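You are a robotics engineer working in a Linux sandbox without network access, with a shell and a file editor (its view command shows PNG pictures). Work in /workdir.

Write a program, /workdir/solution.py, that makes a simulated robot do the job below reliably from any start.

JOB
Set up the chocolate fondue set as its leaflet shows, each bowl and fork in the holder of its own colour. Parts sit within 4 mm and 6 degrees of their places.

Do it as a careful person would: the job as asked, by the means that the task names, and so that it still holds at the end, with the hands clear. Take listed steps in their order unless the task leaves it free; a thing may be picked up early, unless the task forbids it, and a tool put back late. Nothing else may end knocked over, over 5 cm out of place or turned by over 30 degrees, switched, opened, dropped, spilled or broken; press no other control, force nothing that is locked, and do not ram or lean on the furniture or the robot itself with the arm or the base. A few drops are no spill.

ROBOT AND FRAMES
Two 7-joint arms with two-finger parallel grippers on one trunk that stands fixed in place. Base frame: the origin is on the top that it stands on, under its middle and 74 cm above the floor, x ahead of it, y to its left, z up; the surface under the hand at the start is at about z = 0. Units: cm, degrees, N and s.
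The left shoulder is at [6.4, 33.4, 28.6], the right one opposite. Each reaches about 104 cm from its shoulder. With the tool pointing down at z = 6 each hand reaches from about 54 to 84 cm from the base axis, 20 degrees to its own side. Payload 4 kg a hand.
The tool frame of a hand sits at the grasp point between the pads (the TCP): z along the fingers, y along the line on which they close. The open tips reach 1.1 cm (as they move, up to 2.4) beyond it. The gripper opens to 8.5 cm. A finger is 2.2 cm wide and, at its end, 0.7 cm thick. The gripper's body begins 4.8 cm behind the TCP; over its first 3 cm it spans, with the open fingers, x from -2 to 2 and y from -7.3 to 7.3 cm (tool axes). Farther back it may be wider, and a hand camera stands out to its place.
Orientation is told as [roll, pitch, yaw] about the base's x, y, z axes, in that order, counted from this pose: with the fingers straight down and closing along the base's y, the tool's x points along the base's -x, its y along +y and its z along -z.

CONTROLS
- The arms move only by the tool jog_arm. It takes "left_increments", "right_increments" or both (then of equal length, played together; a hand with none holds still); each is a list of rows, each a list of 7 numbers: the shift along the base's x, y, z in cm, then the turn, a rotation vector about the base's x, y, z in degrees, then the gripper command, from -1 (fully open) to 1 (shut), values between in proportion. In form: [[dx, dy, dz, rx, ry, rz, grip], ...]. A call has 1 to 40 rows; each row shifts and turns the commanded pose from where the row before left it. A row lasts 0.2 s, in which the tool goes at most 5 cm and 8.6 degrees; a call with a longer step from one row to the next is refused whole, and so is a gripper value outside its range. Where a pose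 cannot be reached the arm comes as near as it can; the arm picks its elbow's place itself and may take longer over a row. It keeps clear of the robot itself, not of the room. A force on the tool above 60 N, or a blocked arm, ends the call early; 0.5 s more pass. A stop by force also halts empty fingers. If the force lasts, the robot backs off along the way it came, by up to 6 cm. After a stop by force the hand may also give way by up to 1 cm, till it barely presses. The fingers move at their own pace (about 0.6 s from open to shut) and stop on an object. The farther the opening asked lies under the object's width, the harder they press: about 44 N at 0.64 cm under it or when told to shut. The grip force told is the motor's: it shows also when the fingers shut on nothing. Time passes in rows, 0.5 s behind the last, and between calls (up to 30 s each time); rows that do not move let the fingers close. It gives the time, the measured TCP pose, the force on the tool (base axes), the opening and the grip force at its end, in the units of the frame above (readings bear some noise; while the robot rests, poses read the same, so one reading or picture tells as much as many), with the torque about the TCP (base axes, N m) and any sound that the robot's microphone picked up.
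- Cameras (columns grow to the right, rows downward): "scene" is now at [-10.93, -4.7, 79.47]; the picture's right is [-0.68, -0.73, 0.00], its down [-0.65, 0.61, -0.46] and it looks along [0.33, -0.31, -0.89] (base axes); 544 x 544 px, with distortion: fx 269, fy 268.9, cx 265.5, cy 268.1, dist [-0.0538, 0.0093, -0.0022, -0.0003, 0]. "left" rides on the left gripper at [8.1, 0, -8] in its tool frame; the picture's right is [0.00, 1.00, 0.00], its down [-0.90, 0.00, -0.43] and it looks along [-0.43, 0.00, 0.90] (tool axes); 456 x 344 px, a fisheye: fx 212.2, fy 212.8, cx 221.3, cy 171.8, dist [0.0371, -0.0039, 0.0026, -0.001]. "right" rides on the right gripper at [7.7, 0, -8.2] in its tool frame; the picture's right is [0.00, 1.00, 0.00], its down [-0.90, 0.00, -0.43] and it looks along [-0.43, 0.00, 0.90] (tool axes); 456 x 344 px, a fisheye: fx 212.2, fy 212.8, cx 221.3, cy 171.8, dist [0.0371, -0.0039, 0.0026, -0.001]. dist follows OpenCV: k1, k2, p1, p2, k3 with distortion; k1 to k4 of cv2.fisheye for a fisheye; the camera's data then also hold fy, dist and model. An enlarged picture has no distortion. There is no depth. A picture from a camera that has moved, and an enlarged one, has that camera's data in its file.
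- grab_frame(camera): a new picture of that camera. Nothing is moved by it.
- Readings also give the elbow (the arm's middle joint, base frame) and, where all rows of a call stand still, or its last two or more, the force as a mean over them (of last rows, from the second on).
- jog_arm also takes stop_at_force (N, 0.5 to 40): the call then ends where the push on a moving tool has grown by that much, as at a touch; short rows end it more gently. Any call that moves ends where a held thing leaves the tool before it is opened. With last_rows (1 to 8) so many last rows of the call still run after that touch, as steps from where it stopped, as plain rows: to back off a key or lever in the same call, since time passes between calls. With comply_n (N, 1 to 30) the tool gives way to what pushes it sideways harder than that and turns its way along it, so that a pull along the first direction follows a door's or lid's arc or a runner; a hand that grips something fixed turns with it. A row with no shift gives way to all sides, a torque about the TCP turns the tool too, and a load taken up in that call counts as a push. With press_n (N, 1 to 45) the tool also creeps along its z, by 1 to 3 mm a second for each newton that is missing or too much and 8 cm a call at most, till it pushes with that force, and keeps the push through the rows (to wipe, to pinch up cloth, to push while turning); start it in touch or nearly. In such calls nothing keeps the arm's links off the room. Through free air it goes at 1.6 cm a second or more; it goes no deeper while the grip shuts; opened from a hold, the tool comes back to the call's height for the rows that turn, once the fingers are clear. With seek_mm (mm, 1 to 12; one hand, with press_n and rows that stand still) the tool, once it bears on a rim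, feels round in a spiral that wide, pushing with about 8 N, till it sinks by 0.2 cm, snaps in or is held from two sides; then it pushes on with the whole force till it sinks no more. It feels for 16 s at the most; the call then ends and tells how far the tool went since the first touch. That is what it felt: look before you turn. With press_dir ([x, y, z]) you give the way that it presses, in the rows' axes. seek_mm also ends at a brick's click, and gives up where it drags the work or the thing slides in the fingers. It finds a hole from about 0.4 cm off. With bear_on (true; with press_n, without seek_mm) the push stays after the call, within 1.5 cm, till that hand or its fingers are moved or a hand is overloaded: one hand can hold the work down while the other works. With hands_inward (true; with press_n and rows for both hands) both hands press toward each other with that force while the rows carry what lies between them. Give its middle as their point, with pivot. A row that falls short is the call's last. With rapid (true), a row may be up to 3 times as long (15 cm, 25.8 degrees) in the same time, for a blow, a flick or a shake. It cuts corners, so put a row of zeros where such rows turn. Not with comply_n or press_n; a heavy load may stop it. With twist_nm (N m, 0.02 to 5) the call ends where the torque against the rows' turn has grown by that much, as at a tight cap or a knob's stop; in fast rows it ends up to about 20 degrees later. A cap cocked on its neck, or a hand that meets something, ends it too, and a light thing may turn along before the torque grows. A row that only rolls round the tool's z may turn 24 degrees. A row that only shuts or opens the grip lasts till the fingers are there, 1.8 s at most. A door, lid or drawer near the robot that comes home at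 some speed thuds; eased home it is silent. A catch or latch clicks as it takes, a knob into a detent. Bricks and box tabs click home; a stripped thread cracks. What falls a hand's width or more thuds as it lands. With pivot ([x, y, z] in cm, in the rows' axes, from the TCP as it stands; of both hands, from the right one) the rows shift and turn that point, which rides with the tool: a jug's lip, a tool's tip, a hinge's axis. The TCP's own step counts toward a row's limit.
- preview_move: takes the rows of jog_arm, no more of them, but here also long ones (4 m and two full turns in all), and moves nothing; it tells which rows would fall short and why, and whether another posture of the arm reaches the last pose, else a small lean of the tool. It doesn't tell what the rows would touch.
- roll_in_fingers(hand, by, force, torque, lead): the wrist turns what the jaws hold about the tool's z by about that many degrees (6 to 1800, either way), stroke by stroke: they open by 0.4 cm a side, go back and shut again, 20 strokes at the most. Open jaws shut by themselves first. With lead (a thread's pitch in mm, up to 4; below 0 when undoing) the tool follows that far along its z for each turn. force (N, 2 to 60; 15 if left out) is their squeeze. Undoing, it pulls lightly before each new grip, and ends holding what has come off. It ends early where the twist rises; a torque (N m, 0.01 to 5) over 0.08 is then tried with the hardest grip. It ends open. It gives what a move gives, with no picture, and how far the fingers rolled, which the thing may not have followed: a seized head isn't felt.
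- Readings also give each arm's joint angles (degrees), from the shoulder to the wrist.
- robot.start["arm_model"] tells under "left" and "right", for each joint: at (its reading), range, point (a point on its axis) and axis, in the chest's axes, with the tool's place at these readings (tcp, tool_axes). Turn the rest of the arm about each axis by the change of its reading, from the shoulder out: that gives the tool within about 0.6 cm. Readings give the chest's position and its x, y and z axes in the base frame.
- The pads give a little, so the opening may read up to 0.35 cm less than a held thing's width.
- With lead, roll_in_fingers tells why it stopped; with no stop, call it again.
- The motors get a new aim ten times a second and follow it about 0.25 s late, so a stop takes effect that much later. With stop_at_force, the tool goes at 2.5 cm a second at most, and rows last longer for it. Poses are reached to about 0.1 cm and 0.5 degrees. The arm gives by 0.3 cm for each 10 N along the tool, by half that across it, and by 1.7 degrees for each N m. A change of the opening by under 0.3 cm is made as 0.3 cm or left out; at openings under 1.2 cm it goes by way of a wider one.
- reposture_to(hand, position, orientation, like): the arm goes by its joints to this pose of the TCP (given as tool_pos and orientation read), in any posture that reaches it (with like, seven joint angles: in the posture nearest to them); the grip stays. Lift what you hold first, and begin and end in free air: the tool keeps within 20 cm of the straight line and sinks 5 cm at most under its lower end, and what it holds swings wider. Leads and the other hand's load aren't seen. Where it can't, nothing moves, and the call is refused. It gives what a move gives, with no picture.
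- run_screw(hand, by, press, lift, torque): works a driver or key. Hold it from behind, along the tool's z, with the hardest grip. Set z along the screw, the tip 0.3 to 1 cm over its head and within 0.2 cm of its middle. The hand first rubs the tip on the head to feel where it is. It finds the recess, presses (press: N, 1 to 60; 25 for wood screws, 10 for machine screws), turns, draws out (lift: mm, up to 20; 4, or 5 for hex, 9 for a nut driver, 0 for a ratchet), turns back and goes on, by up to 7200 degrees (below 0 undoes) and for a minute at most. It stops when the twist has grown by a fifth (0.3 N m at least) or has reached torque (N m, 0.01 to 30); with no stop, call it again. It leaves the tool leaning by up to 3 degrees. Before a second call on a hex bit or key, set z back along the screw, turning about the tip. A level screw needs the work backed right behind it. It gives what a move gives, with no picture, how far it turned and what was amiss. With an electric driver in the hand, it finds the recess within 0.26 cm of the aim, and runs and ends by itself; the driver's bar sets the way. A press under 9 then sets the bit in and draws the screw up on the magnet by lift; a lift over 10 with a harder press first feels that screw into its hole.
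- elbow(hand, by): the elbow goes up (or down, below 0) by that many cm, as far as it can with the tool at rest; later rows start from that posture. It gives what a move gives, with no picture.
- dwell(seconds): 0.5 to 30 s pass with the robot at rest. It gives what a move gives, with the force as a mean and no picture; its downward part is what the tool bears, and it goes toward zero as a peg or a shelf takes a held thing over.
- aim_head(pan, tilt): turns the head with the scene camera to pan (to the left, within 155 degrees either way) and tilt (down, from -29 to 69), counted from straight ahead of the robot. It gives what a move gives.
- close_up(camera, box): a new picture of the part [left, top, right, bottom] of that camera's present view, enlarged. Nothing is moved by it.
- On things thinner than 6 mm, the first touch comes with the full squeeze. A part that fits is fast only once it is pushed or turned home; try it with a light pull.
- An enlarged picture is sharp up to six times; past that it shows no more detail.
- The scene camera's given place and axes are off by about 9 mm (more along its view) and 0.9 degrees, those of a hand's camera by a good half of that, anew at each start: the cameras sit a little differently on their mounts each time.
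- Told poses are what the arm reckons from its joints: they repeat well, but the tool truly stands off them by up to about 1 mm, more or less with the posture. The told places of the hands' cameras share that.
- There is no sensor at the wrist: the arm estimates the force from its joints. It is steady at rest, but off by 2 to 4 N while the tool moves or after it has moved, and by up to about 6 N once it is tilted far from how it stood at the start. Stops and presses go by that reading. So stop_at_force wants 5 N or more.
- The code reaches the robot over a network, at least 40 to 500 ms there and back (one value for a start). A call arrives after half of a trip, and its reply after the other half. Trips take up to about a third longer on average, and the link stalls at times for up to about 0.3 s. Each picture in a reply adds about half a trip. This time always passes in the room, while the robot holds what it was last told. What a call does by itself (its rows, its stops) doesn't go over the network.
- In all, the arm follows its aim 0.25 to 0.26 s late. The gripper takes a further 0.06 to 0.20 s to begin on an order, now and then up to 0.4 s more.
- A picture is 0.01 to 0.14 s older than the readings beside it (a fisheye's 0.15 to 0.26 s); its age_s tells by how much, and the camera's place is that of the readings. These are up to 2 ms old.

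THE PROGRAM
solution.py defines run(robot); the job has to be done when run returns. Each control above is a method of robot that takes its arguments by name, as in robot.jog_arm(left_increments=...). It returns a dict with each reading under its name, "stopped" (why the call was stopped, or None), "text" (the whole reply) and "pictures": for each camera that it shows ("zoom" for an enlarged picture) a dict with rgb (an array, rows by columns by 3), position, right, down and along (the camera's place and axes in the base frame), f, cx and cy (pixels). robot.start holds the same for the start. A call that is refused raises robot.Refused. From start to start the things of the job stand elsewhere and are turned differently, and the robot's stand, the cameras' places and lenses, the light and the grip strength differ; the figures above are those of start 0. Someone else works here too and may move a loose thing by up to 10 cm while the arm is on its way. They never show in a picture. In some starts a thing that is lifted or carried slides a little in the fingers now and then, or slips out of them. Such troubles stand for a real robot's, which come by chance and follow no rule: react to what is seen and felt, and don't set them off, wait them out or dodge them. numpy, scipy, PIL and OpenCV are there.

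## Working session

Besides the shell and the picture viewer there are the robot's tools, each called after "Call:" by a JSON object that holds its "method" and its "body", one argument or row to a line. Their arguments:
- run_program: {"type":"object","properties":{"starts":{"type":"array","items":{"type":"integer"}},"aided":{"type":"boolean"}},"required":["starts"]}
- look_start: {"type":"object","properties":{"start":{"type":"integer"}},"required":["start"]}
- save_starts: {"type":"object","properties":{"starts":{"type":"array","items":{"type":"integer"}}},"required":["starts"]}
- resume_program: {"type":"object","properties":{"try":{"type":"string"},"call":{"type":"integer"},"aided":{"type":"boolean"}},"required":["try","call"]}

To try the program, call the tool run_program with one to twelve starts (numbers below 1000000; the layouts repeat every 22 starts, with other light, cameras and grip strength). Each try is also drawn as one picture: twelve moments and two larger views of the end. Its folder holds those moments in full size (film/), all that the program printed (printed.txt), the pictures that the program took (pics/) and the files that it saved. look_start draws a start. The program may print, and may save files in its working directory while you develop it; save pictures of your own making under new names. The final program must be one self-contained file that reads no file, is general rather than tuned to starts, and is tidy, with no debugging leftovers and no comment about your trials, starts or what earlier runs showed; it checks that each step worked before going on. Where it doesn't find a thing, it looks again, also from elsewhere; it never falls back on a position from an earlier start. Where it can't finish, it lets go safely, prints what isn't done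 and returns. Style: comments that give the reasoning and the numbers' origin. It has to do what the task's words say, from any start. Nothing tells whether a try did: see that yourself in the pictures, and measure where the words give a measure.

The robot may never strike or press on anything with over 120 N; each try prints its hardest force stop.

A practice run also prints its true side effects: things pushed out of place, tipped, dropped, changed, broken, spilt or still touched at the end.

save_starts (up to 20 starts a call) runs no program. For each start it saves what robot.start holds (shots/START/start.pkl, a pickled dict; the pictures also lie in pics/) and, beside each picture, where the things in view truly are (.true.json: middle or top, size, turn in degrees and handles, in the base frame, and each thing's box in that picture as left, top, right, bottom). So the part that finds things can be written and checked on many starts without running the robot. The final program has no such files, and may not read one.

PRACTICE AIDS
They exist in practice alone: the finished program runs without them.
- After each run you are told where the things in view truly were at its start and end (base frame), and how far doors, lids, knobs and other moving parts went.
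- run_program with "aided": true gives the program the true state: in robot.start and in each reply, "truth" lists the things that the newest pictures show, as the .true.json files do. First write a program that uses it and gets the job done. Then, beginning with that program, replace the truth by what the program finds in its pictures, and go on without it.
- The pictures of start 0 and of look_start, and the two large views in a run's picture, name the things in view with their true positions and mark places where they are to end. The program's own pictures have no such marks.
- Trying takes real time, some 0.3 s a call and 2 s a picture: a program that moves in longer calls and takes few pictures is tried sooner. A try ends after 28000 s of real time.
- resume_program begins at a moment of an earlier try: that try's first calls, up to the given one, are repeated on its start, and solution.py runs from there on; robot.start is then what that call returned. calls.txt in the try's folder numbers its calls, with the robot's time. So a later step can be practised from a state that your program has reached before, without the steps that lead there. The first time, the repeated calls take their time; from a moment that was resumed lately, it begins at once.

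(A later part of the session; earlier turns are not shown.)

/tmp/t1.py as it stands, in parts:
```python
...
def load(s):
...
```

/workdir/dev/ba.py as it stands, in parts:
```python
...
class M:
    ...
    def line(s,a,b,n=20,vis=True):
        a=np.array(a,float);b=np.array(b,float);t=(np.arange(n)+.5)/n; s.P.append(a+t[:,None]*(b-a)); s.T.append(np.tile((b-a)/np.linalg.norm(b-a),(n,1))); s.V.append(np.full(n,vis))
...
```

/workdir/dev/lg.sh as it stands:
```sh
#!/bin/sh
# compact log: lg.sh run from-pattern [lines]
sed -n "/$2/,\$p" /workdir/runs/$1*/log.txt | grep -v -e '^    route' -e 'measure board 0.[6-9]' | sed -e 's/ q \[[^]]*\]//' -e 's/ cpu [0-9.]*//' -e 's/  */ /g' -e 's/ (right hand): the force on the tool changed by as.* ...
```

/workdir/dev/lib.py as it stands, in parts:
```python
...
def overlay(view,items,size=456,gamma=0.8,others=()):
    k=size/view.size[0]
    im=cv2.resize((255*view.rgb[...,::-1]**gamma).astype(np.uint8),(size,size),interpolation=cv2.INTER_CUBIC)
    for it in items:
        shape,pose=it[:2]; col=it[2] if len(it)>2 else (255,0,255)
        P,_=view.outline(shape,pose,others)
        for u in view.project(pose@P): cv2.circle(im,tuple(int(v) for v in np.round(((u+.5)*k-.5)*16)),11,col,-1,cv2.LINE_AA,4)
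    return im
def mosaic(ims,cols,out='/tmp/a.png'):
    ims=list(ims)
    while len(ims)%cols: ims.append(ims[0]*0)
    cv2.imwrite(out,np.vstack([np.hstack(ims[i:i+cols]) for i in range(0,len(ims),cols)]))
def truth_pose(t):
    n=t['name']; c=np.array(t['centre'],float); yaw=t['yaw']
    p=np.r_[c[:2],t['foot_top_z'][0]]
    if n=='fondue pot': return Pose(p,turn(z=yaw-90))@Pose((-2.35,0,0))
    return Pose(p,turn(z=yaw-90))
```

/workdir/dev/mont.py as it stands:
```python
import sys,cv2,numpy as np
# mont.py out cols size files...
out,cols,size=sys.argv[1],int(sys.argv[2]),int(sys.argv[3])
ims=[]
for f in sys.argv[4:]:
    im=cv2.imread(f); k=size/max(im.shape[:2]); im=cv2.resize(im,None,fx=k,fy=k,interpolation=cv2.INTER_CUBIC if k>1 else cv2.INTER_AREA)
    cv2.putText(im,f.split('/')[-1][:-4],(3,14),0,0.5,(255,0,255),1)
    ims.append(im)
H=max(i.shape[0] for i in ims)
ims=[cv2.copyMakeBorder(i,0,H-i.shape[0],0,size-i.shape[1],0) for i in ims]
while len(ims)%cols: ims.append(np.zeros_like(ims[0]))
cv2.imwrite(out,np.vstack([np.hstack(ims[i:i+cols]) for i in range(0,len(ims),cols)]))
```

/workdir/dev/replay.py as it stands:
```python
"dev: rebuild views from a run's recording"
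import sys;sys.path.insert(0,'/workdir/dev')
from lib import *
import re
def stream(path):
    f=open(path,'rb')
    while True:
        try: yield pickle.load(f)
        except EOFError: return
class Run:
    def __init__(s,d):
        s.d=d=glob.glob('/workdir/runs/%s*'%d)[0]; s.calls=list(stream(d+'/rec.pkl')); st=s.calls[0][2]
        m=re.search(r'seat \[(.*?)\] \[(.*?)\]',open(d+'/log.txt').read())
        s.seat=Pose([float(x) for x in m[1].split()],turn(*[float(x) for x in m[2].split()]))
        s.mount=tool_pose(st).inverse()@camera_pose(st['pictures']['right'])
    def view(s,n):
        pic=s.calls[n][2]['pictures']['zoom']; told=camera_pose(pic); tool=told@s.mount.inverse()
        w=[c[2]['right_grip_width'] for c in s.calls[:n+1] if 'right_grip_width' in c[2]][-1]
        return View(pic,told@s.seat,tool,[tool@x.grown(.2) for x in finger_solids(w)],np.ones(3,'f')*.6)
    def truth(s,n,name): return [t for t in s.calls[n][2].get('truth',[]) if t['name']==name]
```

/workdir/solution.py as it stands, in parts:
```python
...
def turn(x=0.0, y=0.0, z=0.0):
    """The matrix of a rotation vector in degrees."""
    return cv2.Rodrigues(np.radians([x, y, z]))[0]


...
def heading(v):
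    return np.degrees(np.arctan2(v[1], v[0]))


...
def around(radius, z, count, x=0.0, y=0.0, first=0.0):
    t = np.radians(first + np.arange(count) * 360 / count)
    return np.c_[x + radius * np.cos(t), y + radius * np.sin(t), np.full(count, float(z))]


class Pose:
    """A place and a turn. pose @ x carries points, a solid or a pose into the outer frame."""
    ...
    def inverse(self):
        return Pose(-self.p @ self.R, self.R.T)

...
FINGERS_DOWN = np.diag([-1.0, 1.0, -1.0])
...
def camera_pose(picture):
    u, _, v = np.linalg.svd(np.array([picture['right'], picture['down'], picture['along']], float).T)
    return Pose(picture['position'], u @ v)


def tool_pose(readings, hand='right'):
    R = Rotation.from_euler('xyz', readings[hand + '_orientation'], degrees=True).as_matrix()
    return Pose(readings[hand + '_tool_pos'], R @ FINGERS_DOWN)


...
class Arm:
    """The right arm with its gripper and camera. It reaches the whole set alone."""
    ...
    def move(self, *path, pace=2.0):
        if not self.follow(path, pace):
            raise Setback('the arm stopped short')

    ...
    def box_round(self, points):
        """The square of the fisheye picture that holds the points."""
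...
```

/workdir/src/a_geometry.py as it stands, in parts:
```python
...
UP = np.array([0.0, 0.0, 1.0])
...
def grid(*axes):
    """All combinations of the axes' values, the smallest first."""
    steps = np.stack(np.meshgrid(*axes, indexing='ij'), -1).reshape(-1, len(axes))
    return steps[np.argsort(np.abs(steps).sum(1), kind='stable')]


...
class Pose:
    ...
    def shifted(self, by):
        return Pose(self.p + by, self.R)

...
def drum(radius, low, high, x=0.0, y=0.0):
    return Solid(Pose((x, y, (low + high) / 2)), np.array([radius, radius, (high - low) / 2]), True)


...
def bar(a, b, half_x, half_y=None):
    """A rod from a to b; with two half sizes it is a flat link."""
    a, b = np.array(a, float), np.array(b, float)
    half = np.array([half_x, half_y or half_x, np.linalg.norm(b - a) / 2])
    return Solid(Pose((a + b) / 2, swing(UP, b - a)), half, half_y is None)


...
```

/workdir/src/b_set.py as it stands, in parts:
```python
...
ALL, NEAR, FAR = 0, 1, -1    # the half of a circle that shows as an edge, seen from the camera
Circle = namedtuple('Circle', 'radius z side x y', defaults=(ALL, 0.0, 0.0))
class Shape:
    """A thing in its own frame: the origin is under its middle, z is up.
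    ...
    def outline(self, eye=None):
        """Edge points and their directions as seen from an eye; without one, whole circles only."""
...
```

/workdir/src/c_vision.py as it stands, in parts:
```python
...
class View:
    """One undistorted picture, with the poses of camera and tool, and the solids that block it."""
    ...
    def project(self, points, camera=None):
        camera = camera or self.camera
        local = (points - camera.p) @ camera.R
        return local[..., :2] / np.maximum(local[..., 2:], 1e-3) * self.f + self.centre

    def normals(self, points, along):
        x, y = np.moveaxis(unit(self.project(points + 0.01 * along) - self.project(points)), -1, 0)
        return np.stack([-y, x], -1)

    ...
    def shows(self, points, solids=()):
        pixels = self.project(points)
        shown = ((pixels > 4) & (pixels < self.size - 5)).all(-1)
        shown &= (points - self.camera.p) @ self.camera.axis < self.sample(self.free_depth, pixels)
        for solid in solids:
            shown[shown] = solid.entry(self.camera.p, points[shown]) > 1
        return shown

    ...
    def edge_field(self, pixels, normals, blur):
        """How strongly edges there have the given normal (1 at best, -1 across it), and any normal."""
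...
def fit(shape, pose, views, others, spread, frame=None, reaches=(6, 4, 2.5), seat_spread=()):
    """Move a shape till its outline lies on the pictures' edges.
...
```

View /workdir/runs/011_start1/film.png

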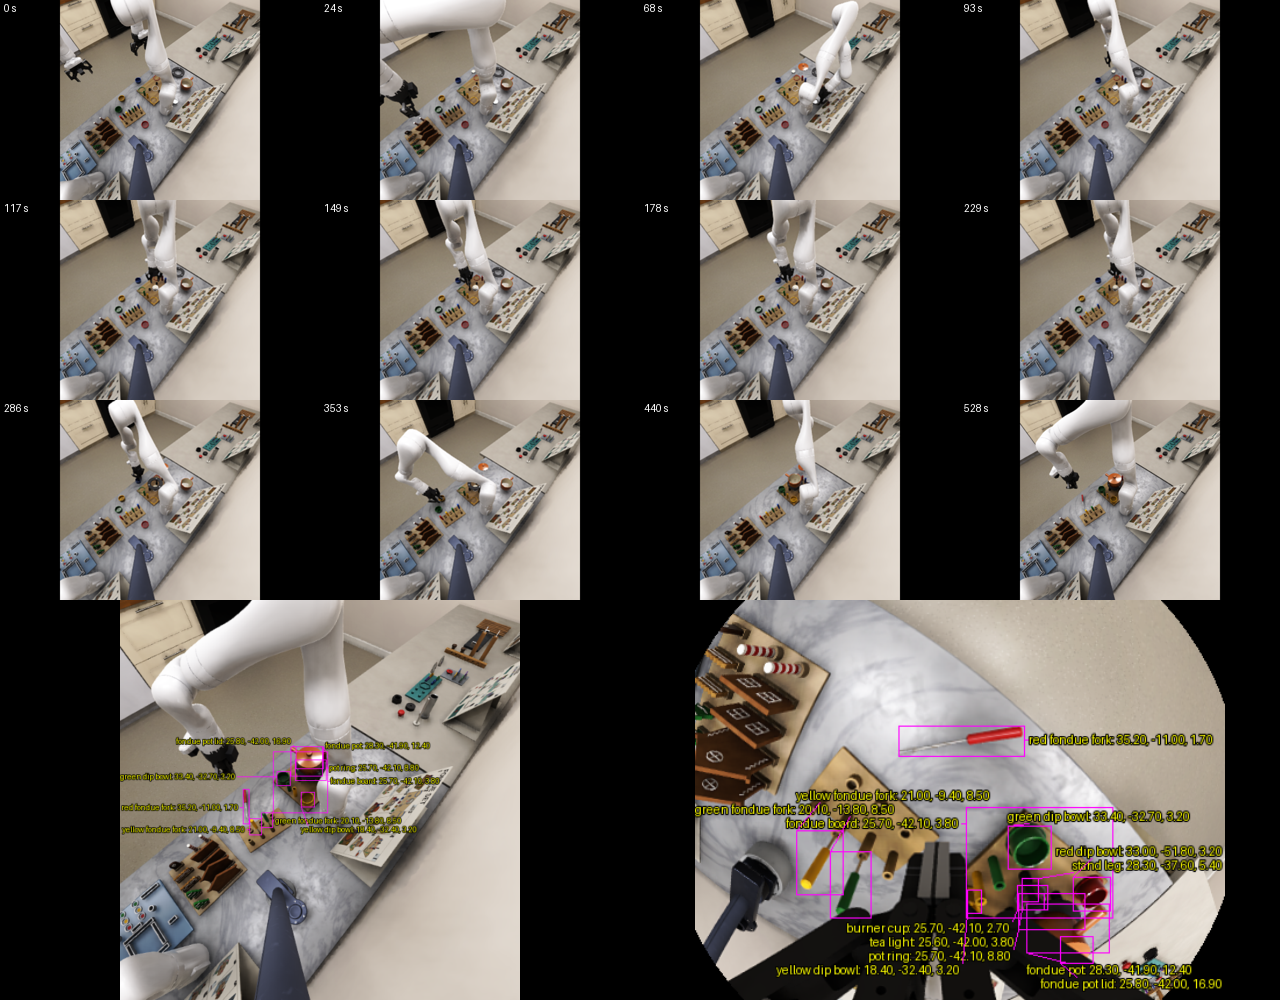

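```bash
cd /workdir; J=1 dev/lg.sh 011 '== blue fork' 40 | cut -c1-230; d=runs/011_start1/dbg; ls $d | tail -14 | tr '\n' ' '; python3 dev/mont.py /tmp/a.png 4 400 $(ls $d/3[3-9]*fork* | head -8) $d/307_pot* $d/288* $d/330_lid* $d/089_leg* 2>&1 | tail -1; grep -n -A3 '"jog_arm"\|jog_arm' runs/011_start1/calls.txt | tail -3 | cut -c1-400
```

```text
== blue fork #331 [ 18.85 -17.88 0.8 ] tilt 3.0 grip: polar [19.62 51.64 16.09 -0.78] tilt 10 w 1.2 posture [30.3 49.48 -5.94]
 #332 jog 13 rows t=471 [ 18.1 -17.55 23.08] F [-1.4, 1.8, 1.2] w 3.17 
 measure blue fork 0.41 [ 19.32 -17.76 0.8 ] tilt 2.1 
 #335 jog 1 rows t=474 [ 18.87 -17.78 23.09] F [-2.3, 1.2, 2.0] w 3.17 
 #336 jog 14 rows t=477 [ 18.85 -17.73 16.11] F [-2.3, 0.9, 2.2] w 3.17 
 measure blue fork 0.30 [ 19.32 -17.76 0.8 ] tilt 2.1 
 #339 jog 1 rows t=480 [ 18.85 -17.72 16.09] F [-0.5, 2.0, 0.9] w 1.2 
 #340 jog 9 rows t=482 [ 18.82 -17.74 24.11] F [-0.2, 1.2, -1.2] w 1.2 
 #341 jog 28 rows t=488 [ 23.66 -53.27 25.06] F [-1.1, 1.1, 0.5] w 1.2 
 load 0.93 held [ 2.95 0.01 15.08] [-0.05 3.75 0.33] slid [ 0.47 0.01 -0.02] 
 sight errors [0.35 7.92 3.49 0. ]
 #345 jog 2 rows t=492 [ 23.96 -53.77 23.93] F [-3.7, 1.5, 0.9] w 1.2 
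 load 0.93 held [ 2.94 0.04 15.09] [-0.19 3.68 0.49] slid [ 0.46 0.04 -0.01] 
 sight errors [0.12 6.82 0.42 0. ]
 #349 jog 1 rows t=495 [ 23.97 -53.77 23.92] F [-2.8, 1.0, 1.6] w 1.2 
 #350 jog 40 rows t=503 [ 23.97 -53.77 16.7 ] F [-2.4, 0.8, 1.6] w 1.2 stopped in row 39 TOUCH
 load 0.88 held [ 1.96 0.05 15.63] [-0.3 0.87 0.66] slid [-0.52 0.05 0.53] 
 sight errors [ 1.14 -0.75 2.78 0. ]
 #354 jog 1 rows t=506 [ 23.96 -53.76 16.7 ] F [-2.2, 0.2, 0.7] w 2.16 
 #355 jog 6 rows t=508 [ 23.94 -53.77 23.71] F [-1.6, 1.2, -0.4] w 2.16 
 measure blue fork 0.17 [ 23.56 -53.27 1.78] tilt 0.1 
 PUT blue fork [ 0.04 -0. 0.03 0. ] rest [ -1.87 -11.17 1.6 ]
== red fork #358 [21.04 -4.25 0.8 ] tilt 3.0 grip: polar [32.2 63.72 15.93 -2.85] tilt 0 w 1.2 posture [36.67 43.35 -8.67]
 #359 jog 20 rows t=515 [20.15 -4.2 22.93] F [-0.6, 1.3, -0.1] w 2.95 
 measure red fork 0.41 [21.62 -4.58 0.81] tilt 1.7 vs truth [ 0.7 -0.11 0.05] tilt 4 foot 0.8 yaw -2
 #362 jog 1 rows t=518 [21.06 -4.67 22.91] F [-2.1, 1.7, 0.5] w 2.95 
 #363 jog 14 rows t=521 [21.1 -4.64 15.9 ] F [-0.3, 1.5, 0.7] w 2.95 
 measure red fork 0.56 [21.1 -4.39 0.95] tilt 0.7 vs truth [0.45 0.03 0.2 ] tilt 4 foot 0.8 yaw -2
 #366 jog 1 rows t=524 [21.11 -4.63 15.94] F [-1.0, 0.9, 0.4] w 1.15 
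 #367 jog 9 rows t=526 [21.11 -4.69 23.88] F [-1.5, 1.3, -1.2] w 1.15 
 #368 jog 23 rows t=528 [ 36.26 -15.11 24.16] F [-1.5, 0.3, 0.4] w 0.0 stopped in row 9 (right hand): the held thing left the tool; the comma heard: thud, thud, thud
 !! Setback in travel : the arm stopped short
Traceback (most recent call last):
 File "solution.py", line 1243, in run
 try: _run(_ROBOT[0])
 ~~~~^^^^^^^^^^^
 File "solution.py", line 1153, in run
 Job(robot).run()
 ~~~~~~~~~~~~~~^^
 File "solution.py", line 1145, in run
331_board_m.png 331_lid_m.png 334_bluefork_m.png 338_bluefork_m.png 344_bluefork_h.png 344_board_m.png 348_bluefork_h.png 348_board_m.png 353_bluefork_h.png 353_board_m.png 358_bluefork_m.png 358_board_m.png 361_redfork_m.png 365_redfork_m.png AttributeError: 'NoneType' object has no attribute 'shape'
366:366 523.9 s jog_arm
367:367 526.2 s jog_arm
368:368 528.5 s jog_arm
```

View /tmp/a.png

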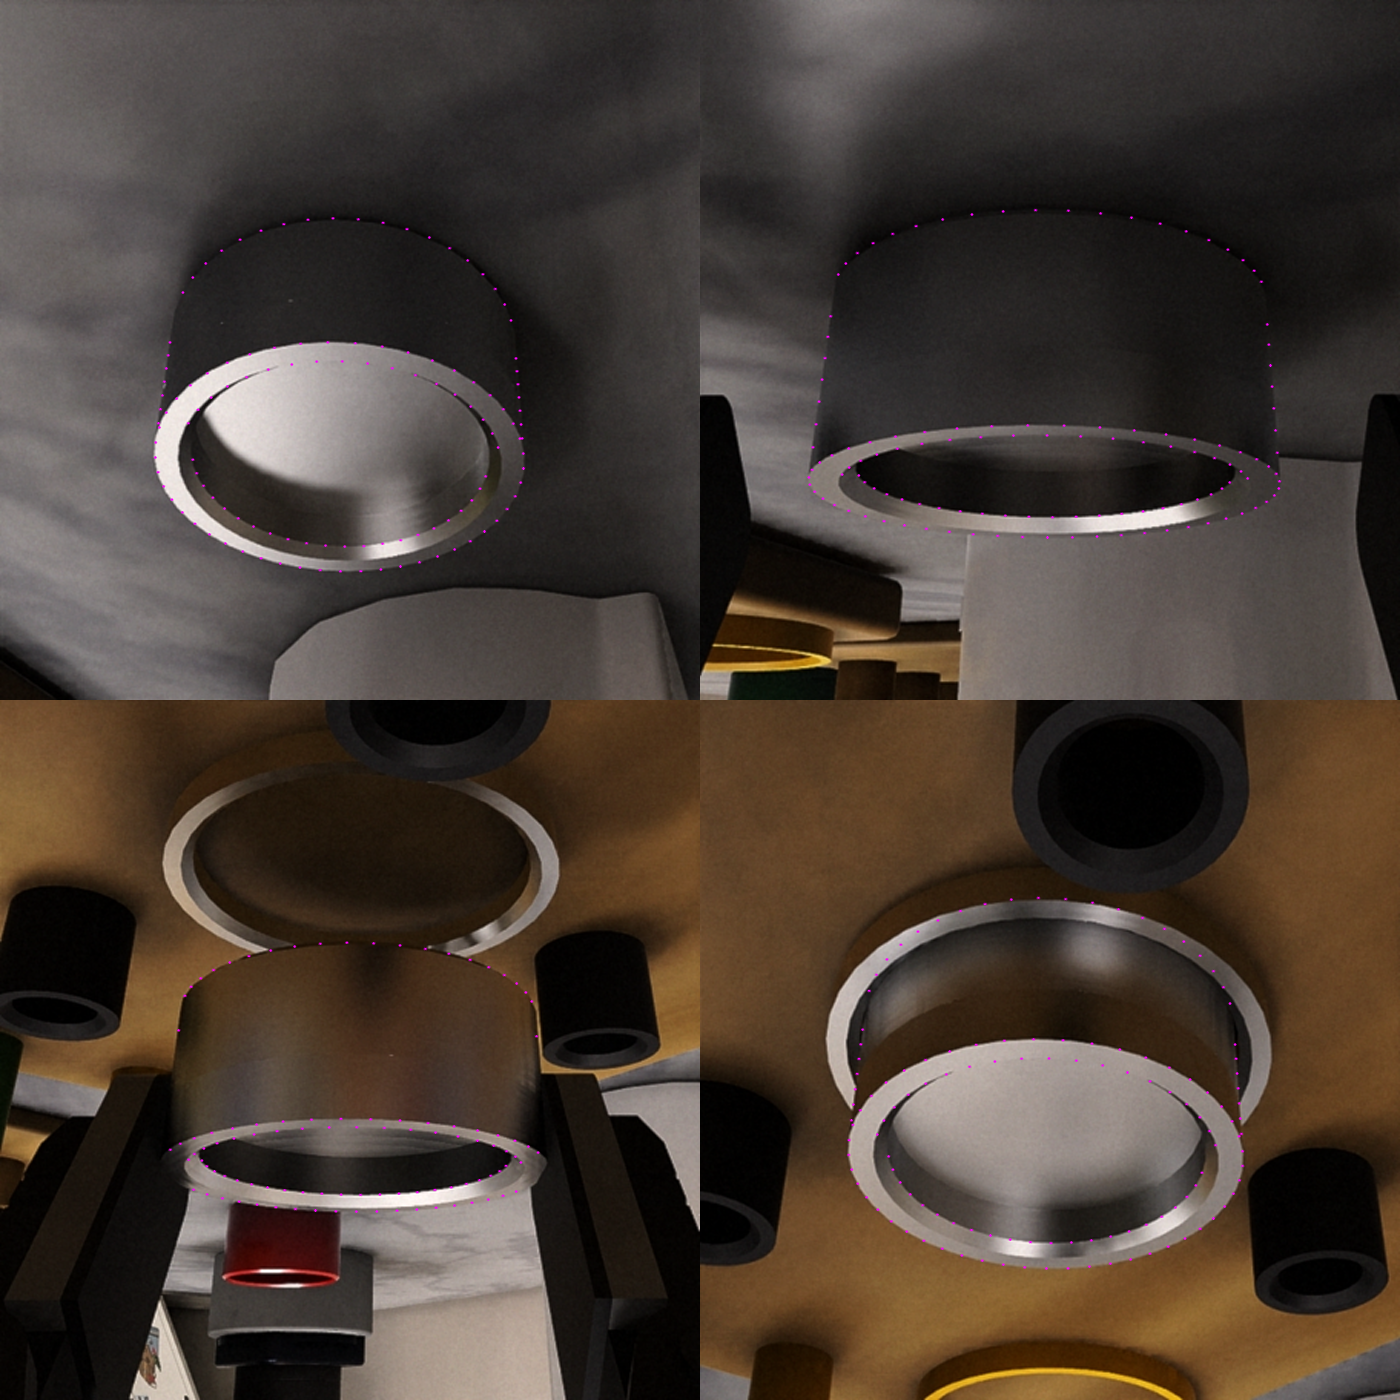

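```bash
cd /workdir; d=runs/011_start1/dbg; python3 dev/mont.py /tmp/a.png 4 400 $(ls $d/3[3-9]*fork* | head -8) $(ls $d/*_pot_m* | head -2) $(ls $d/*leg1_h* | sed -n 2,3p); python3 - <<'EOF'
import sys;sys.path.insert(0,'/workdir/dev')
from replay import *
r=Run('011'); print(r.calls[368][2]['text'][-520:]); print([ (k,v) for k,v in r.calls[368][2].items() if k not in('text',) and not k.startswith(('left','right_j'))][:30])
for n in (24,331,334,344,358,361,365):
    print(n,[(t['name'][:6],t['centre'],t['tilt'],t['yaw']) for t in r.calls[n][2].get('truth',[]) if 'fork' in t['name']])
EOF
```

```text
[-1.5, 0.3, 0.4]
right_moment: [-0.19, -0.28, -0.05]
right_grip_width: 0.0
right_finger_force: 19.2
right_joint angles: [15.1, 10.6, -19.0, 108.3, 5.1, 60.9, 0.3]
right_elbow: [13.39, -31.62, 70.01]
right joints allow a turn about the tool's z of: [180.0, -240.0]
chest position: [-0.0, 0.0, 28.56]
chest axes: [[1.0, 0.0, 0.0], [0.0, 1.0, 0.0], [0.0, 0.0, 1.0]]
head pan, tilt: [-48.2, 61.8]
heard: thud, thud, thud
stopped in row 9 (right hand): the held thing left the tool; the commanded pose is now the measured one
[('stopped', 'stopped in row 9 (right hand): the held thing left the tool; the commanded pose is now the measured one'), ('t', 528.5), ('right_tool_pos', [36.26, -15.11, 24.16]), ('right_orientation', [1.1, 0.8, -143.5]), ('right_wrist_force', [-1.5, 0.3, 0.4]), ('right_moment', [-0.19, -0.28, -0.05]), ('right_grip_width', 0.0), ('right_finger_force', 19.2), ('right_elbow', [13.39, -31.62, 70.01]), ("right joints allow a turn about the tool's z of", [180.0, -240.0]), ('chest position', [-0.0, 0.0, 28.56]), ('chest axes', [[1.0, 0.0, 0.0], [0.0, 1.0, 0.0], [0.0, 0.0, 1.0]]), ('head pan, tilt', [-48.2, 61.8]), ('heard', 'thud, thud, thud'), ('stopped in row 9 (right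 hand)', 'the held thing left the tool; the commanded pose is now the measured one'), ('truth', [{'name': 'fondue board', 'centre': [25.7, -42.1, 3.8], 'size': [26.0, 22.0, 7.6], 'yaw': 89.0, 'tilt': 0, 'foot_top_z': [0.0, 7.6]}, {'name': 'burner cup', 'centre': [25.7, -42.1, 2.7], 'size': [4.8, 4.8, 2.1], 'yaw': 86.0, 'tilt': 0, 'foot_top_z': [1.6, 3.7]}, {'name': 'tea light', 'centre': [25.6, -42.0, 3.8], 'size': [3.8, 3.8, 1.6], 'yaw': -72.0, 'tilt': 0, 'foot_top_z': [3.0, 4.6]}, {'name': 'stand leg', 'centre': [28.3, -37.6, 5.4], 'size': [1.2, 1.2, 7.5], 'yaw': 60.0, 'tilt': 0, 'foot_top_z': [1.6, 9.1]}, {'name': 'stand leg', 'centre': [20.5, -41.9, 5.4], 'size': [1.2, 1.2, 7.5], 'yaw': 49.0, 'tilt': 0, 'foot_top_z': [1.6, 9.1]}, {'name': 'stand leg', 'centre': [28.2, -46.6, 5.4], 'size': [1.2, 1.2, 7.5], 'yaw': 39.0, 'tilt': 0, 'foot_top_z': [1.6, 9.1]}, {'name': 'pot ring', 'centre': [25.7, -42.1, 8.8], 'size': [12.8, 12.8, 1.8], 'yaw': 89.0, 'tilt': 0, 'foot_top_z': [7.9, 9.7]}, {'name': 'fondue pot', 'centre': [28.3, -41.9, 12.4], 'size': [10.4, 15.1, 6.6], 'yaw': 93.0, 'tilt': 0, 'foot_top_z': [9.1, 15.7]}, {'name': 'fondue pot lid', 'centre': [25.8, -42.0, 16.9], 'size': [10.6, 10.6, 3.6], 'yaw': -13.0, 'tilt': 0, 'foot_top_z': [15.1, 18.7]}, {'name': 'green dip bowl', 'centre': [33.4, -32.7, 3.2], 'size': [5.4, 5.4, 3.2], 'yaw': -17.0, 'tilt': 0, 'foot_top_z': [1.6, 4.8]}, {'name': 'green fondue fork', 'centre': [20.1, -13.8, 8.5], 'size': [1.2, 1.2, 15.5], 'yaw': 80.0, 'tilt': 3, 'foot_top_z': [0.8, 16.3]}, {'name': 'yellow dip bowl', 'centre': [18.4, -32.4, 3.2], 'size': [5.4, 5.4, 3.2], 'yaw': -26.0, 'tilt': 0, 'foot_top_z': [1.6, 4.8]}, {'name': 'yellow fondue fork', 'centre': [21.0, -9.4, 8.5], 'size': [1.2, 1.2, 15.5], 'yaw': 79.0, 'tilt': 5, 'foot_top_z':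 [0.8, 16.3]}, {'name': 'red dip bowl', 'centre': [33.0, -51.8, 3.2], 'size': [5.4, 5.4, 3.2], 'yaw': -152.0, 'tilt': 0, 'foot_top_z': [1.6, 4.8]}, {'name': 'red fondue fork', 'centre': [35.4, -11.8, 2.1], 'size': [1.2, 1.2, 15.5], 'yaw': -123.0, 'tilt': 100, 'foot_top_z': [0.0, 4.2]}, {'name': 'blue dip bowl', 'centre': [18.0, -51.5, 3.2], 'size': [5.4, 5.4, 3.2], 'yaw': -19.0, 'tilt': 0, 'foot_top_z': [1.6, 4.8]}]), ('pictures', {})]
24 [('green ', [19.2, -13.2, 8.5], 3, 81.0), ('yellow', [19.9, -8.7, 8.5], 3, 81.0), ('red fo', [20.6, -4.1, 8.5], 3, 81.0)]
331 [('green ', [19.2, -13.2, 8.5], 3, 81.0), ('yellow', [19.9, -8.7, 8.5], 3, 81.0), ('red fo', [20.6, -4.1, 8.5], 3, 81.0)]
334 [('green ', [19.2, -13.2, 8.5], 3, 81.0), ('yellow', [19.9, -8.7, 8.5], 3, 81.0), ('red fo', [20.6, -4.1, 8.5], 3, 81.0)]
344 [('green ', [19.6, -13.6, 8.5], 3, 83.0), ('yellow', [20.1, -9.0, 8.5], 3, 83.0), ('red fo', [20.7, -4.5, 8.5], 4, 83.0)]
358 [('green ', [19.6, -13.6, 8.5], 3, 83.0), ('yellow', [20.1, -9.0, 8.5], 3, 83.0), ('red fo', [20.7, -4.5, 8.5], 4, 83.0)]
361 [('green ', [19.6, -13.6, 8.5], 3, 83.0), ('yellow', [20.1, -9.0, 8.5], 3, 83.0), ('red fo', [20.7, -4.5, 8.5], 4, 83.0)]
365 [('green ', [19.6, -13.6, 8.5], 3, 83.0), ('yellow', [20.1, -9.0, 8.5], 3, 83.0), ('red fo', [20.7, -4.5, 8.5], 4, 83.0)]
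```

View /tmp/a.png

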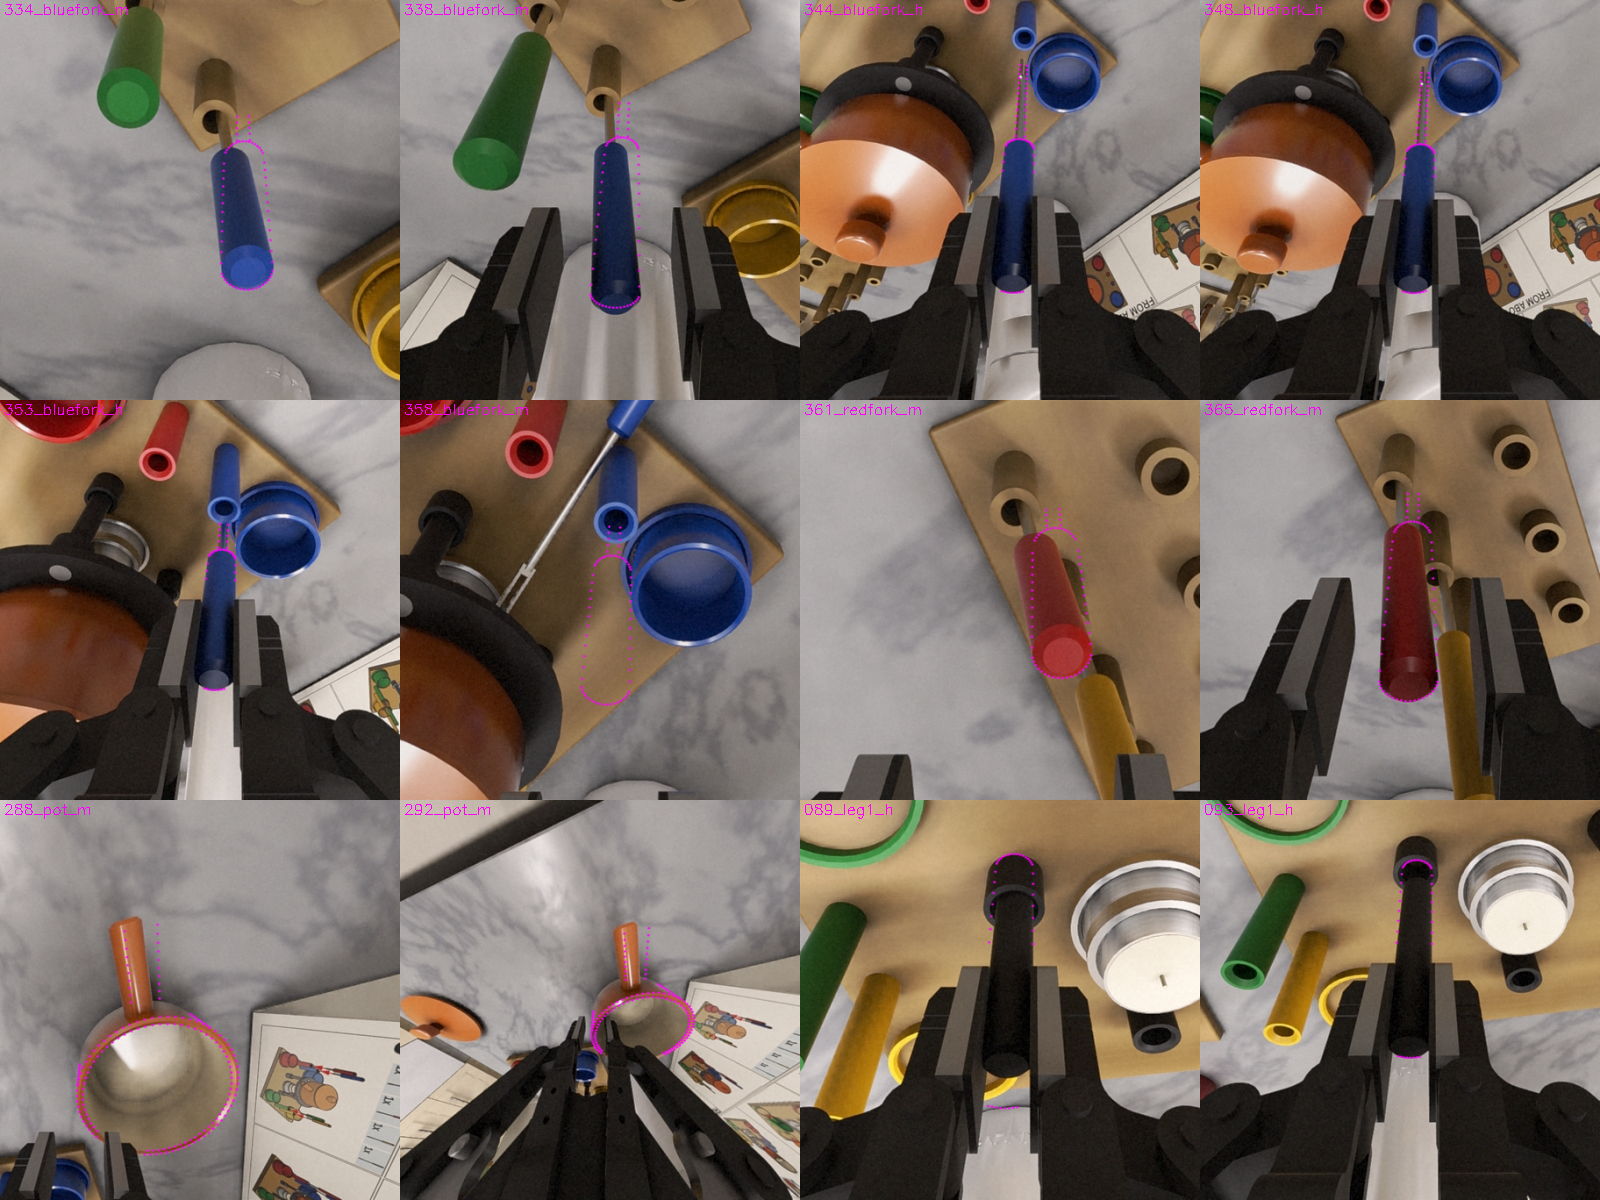

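```bash
cd /workdir; grep 'seat \[' runs/011_start1/log.txt; cat src/[a-e]_*.py > solution.py; cat >> solution.py <<'EOF'

import pickle
def run(robot):
    out=[]
    r=robot.dwell(seconds=3); print([(t['centre'],t['tilt'],t['yaw']) for t in robot.grab_frame(camera='right')['truth'] if t['name']=='red fondue fork'])
    a=Arm.__new__(Arm); a.robot=robot; a.readings=r; a.aim=tool_pose(r); a.opening=8.5
    g=robot.grab_frame(camera='right'); a.lens=g['pictures']['right']; a.told_mounts=[a.aim.inverse()@camera_pose(a.lens)]; a.seat=Pose()
    t=[t for t in g['truth'] if t['name']=='red fondue fork'][0]; c=np.array(t['centre'])
    def shot(points):
        robot.dwell(seconds=1); r=robot.close_up(camera='right',box=a.box_round(points)); out.append(r)
    R=a.aim.R; m=a.told_mount
    for d in ((0,0,0),):
        R2=turn(z=heading(R[:,1])-90)@turn(y=20)@FINGERS_DOWN
        tool=Pose(c+(0,0,21)-R2@m.p,R2); a.move(tool)
        shot(c+around(9,0,8))
        ax=turn(z=t['yaw'])@np.array([1,0,0])
        for ax in (turn(z=t['yaw'])@np.array([1,0,0]),turn(z=t['yaw'])@np.array([0,1,0])):
            for s in (-6,6): shot(c+s*ax+around(2,0,8))
    pickle.dump(out,open('out.pkl','wb'))
EOF
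```

```text
  seat [ 0.6  -0.31  0.58] [ 0.07  0.41 -0.16] board [ 25.64 -42.1    0.16] vs truth [-0.06 -0.    0.16] tilt 0 foot 0.0 yaw -0
```

Call:
{"method": "resume_program", "body": {
  "try": "011_start1",
  "call": 368,
  "aided": true
}}

```text
start 1: the program ran to its end; ended at 543 s after 14 calls; force stops 0; side effects: none; picture: runs/012_start1/film.png
truly, at the start (base frame, cm): fondue board middle [25.7, -42.1, 3.8], turned 89.0 degrees; burner cup middle [4.6, -44.0, 1.1], turned 25.0 degrees; tea light middle [41.3, -55.8, 0.8], turned -71.0 degrees; stand leg middle [23.4, -16.7, 4.6], turned 81.0 degrees; stand leg middle [24.2, -11.7, 4.6], turned 81.0 degrees; stand leg middle [25.0, -6.8, 4.6], turned 81.0 degrees; pot ring middle [22.5, -71.7, 0.9], turned 84.0 degrees; fondue pot middle [7.1, -65.3, 3.3], turned 0.0 degrees; fondue pot lid middle [38.6, -67.7, 1.8], turned -30.0 degrees; green dip bowl middle [33.6, -6.9, 1.6], turned 4.0 degrees; green fondue fork middle [19.2, -13.2, 8.5], turned 81.0 degrees; yellow dip bowl middle [39.8, -15.1, 1.6], turned -14.0 degrees; yellow fondue fork middle [19.9, -8.7, 8.5], turned 81.0 degrees; red dip bowl middle [8.8, -12.9, 1.6], turned -46.0 degrees; red fondue fork middle [20.6, -4.1, 8.5], turned 81.0 degrees; blue dip bowl middle [43.7, -37.7, 1.6], turned 32.0 degrees
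truly, at the end (base frame, cm): fondue board middle [25.7, -42.1, 3.8], turned 89.0 degrees; burner cup middle [25.7, -42.1, 2.7], turned 86.0 degrees; tea light middle [25.6, -42.0, 3.8], turned -72.0 degrees; stand leg middle [28.3, -37.6, 5.4], turned 60.0 degrees; stand leg middle [20.5, -41.9, 5.4], turned 49.0 degrees; stand leg middle [28.2, -46.6, 5.4], turned 39.0 degrees; pot ring middle [25.7, -42.1, 8.8], turned 89.0 degrees; fondue pot middle [28.3, -41.9, 12.4], turned 93.0 degrees; fondue pot lid middle [25.8, -42.0, 16.9], turned -13.0 degrees; green dip bowl middle [33.4, -32.7, 3.2], turned -17.0 degrees; green fondue fork middle [20.1, -13.8, 8.5], turned 80.0 degrees; yellow dip bowl middle [18.4, -32.4, 3.2], turned -26.0 degrees; yellow fondue fork middle [21.0, -9.4, 8.5], turned 79.0 degrees; red dip bowl middle [33.0, -51.8, 3.2], turned -152.0 degrees; red fondue fork middle [36.6, -3.4, 0.6], turned 76.0 degrees; blue dip bowl middle [18.0, -51.5, 3.2], turned -19.0 degrees
[([36.6, -3.4, 0.6], 90, 76.0)]
```

```bash
cd /workdir; cat > /tmp/c2.py <<'EOF'
import sys;sys.path.insert(0,'/workdir/dev')
from replay import *
o=pickle.load(open('runs/012_start1/out.pkl','rb')); seat=Pose([.6,-.31,.58],turn(.07,.41,-.16)); ims=[]
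t=[t for t in o[0]['truth'] if t['name']=='red fondue fork'][0]; print(t)
V=[View(r['pictures']['zoom'],camera_pose(r['pictures']['zoom'])@seat,None,[drum(1,-100,-99)],1) for r in o]
c=np.array(t['centre'])+.13*UP
ax=turn(z=t['yaw'])@np.array([0,1,0]); 
# rectified strip along the fork
rows=[]
for v in V:
    s,w=np.meshgrid(np.arange(-9,9,.0125),np.arange(-1.25,1.25,.0125))
    P=c+s[...,None]*ax+w[...,None]*np.cross(UP,ax); u=v.project(P).astype('f')
    im=cv2.remap((255*v.rgb[...,::-1]).astype('u1'),u,None,cv2.INTER_CUBIC)
    for k in range(-9,10): cv2.line(im,(int((k+9)*80),0),(int((k+9)*80),15),(255,0,255),1)
    if im.mean()>10: rows.append(im)
    print(v.camera.p,v.f)
top=cv2.resize((255*V[0].rgb[...,::-1]).astype('u1'),(480,480))
cv2.imwrite('/tmp/a.png',np.vstack(rows+[np.hstack([top,top*0,top*0])]))
EOF
python3 /tmp/c2.py
```

```text
{'name': 'red fondue fork', 'centre': [36.6, -3.4, 0.6], 'size': [1.2, 1.2, 15.5], 'yaw': 76.0, 'tilt': 90, 'foot_top_z': [-0.3, 1.4]}
[37.12 -3.76 21.09] 491.8
[37.12 -3.77 21.09] 1131.5
[37.13 -3.76 21.09] 1036.1
[37.12 -3.76 21.09] 1050.2
[37.13 -3.76 21.09] 1118.5
```

View /tmp/a.png

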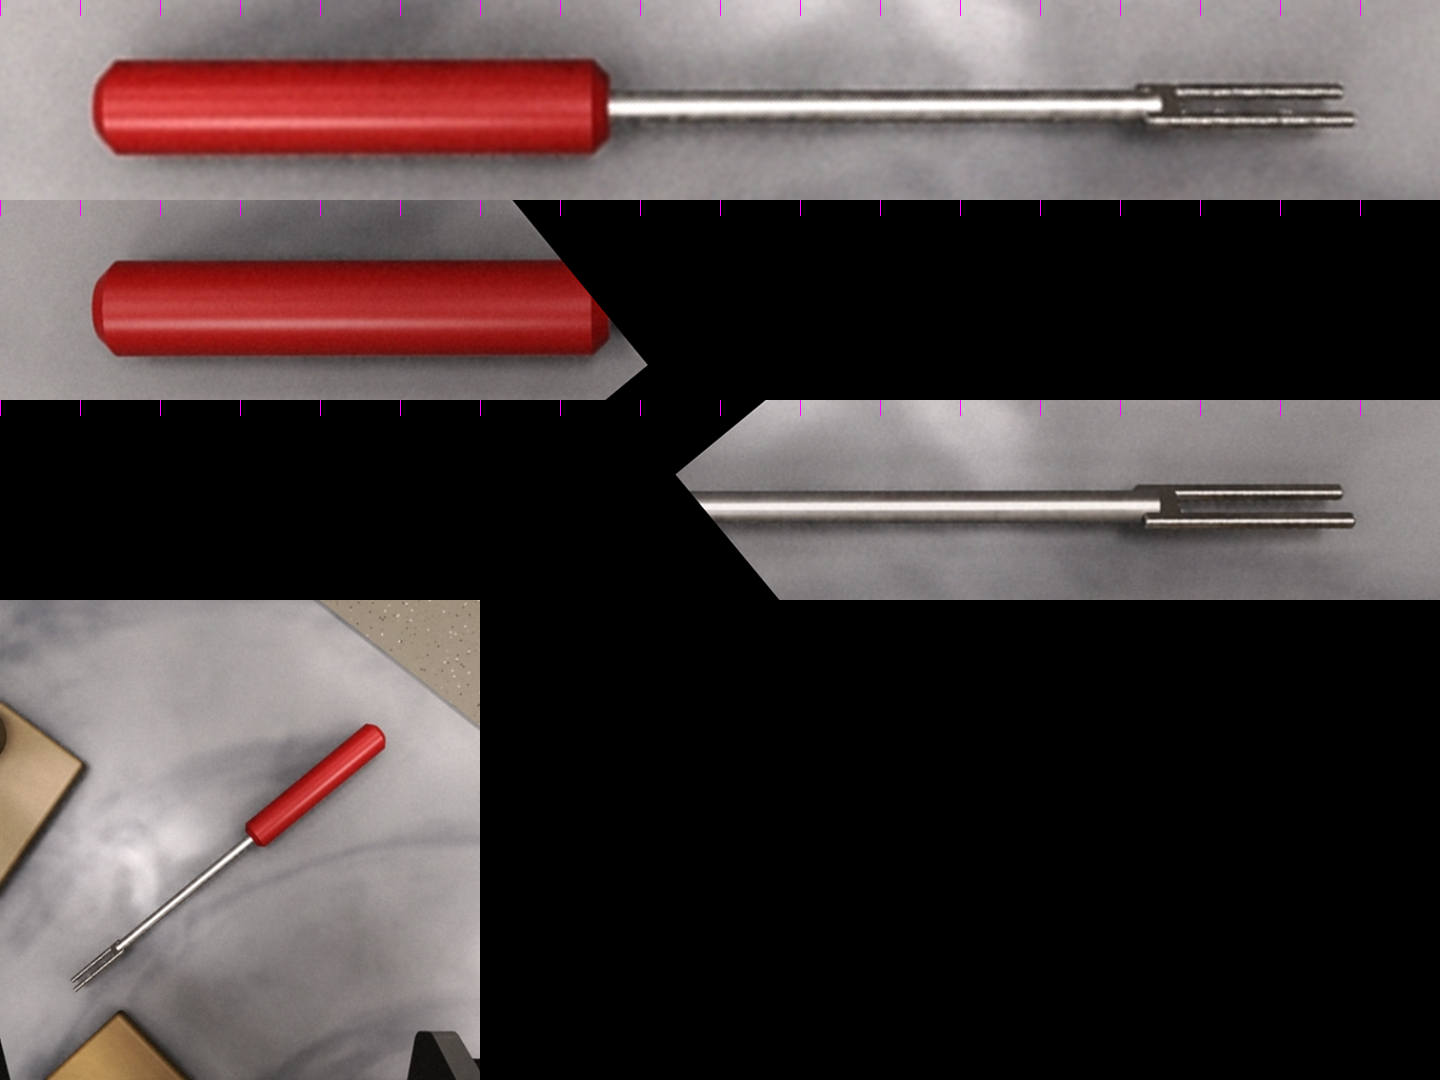

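```bash
cd /workdir; cat > /tmp/c3.py <<'EOF'
import sys;sys.path.insert(0,'/workdir/dev')
from replay import *
from scipy.optimize import minimize
r=Run('011')
N=[n for n,c in enumerate(r.calls) if c[0]=='close_up' and (n<26 or 285<n<360) and r.truth(n,'fondue pot')]
rim=Shape([drum(5.2,2,6.6)],[Circle(5.2,6.6),Circle(4.8,6.6)])
D=[]
for n in N:
    v=r.view(n); p=truth_pose(r.truth(n,'fondue pot')[0]).shifted(.15*UP)
    if v.shows(p@np.array([[6,0,4.7],[9.5,0,4.7]])).all():
        if n<320: p,e=fit(rim,p,[v],[],(.3,.3,.05,.1,.1,.01),reaches=(4,2.5,2))
        D.append((n,v,p))
print([d[0] for d in D])
def score(x):
    S=Shape([drum(5.2,2,6.6)],rods=[bar((5.8,0,x[0]),(9.4,0,x[1]),x[2])]); t=0
    for n,v,p in D:
        P,A=v.outline(S,p,[])
        if len(P): t+=v.edge_field(v.project(p@P),v.normals(p@P,A@p.R.T),1.5)[0].sum()
    return t
G=sorted([(score(x),*x) for x in grid(np.arange(4,6.3,.15),np.arange(4,6.6,.15),np.arange(.6,.95,.05))])[::-1]
print(np.array(G[:5])); x=G[0][1:]
S=Shape([drum(5.2,2,6.6)],rim.circles+[Circle(3.4,0,NEAR),Circle(3.4,.6,NEAR)],[bar((5.8,0,x[0]),(9.9,0,x[1]),x[2])])
mosaic([overlay(v,[(S,p)],456) for n,v,p in D if n>280][:8],4)
EOF
python3 /tmp/c3.py
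```

```text
[4, 7, 10, 288, 292, 297, 298, 302, 303, 307, 308, 321, 326, 331, 344, 348, 358]
[[222.91   4.6    4.6    0.85]
 [222.42   4.75   4.6    0.85]
 [221.89   4.6    4.75   0.85]
 [218.89   4.45   4.75   0.85]
 [218.8    4.75   4.75   0.85]]
```

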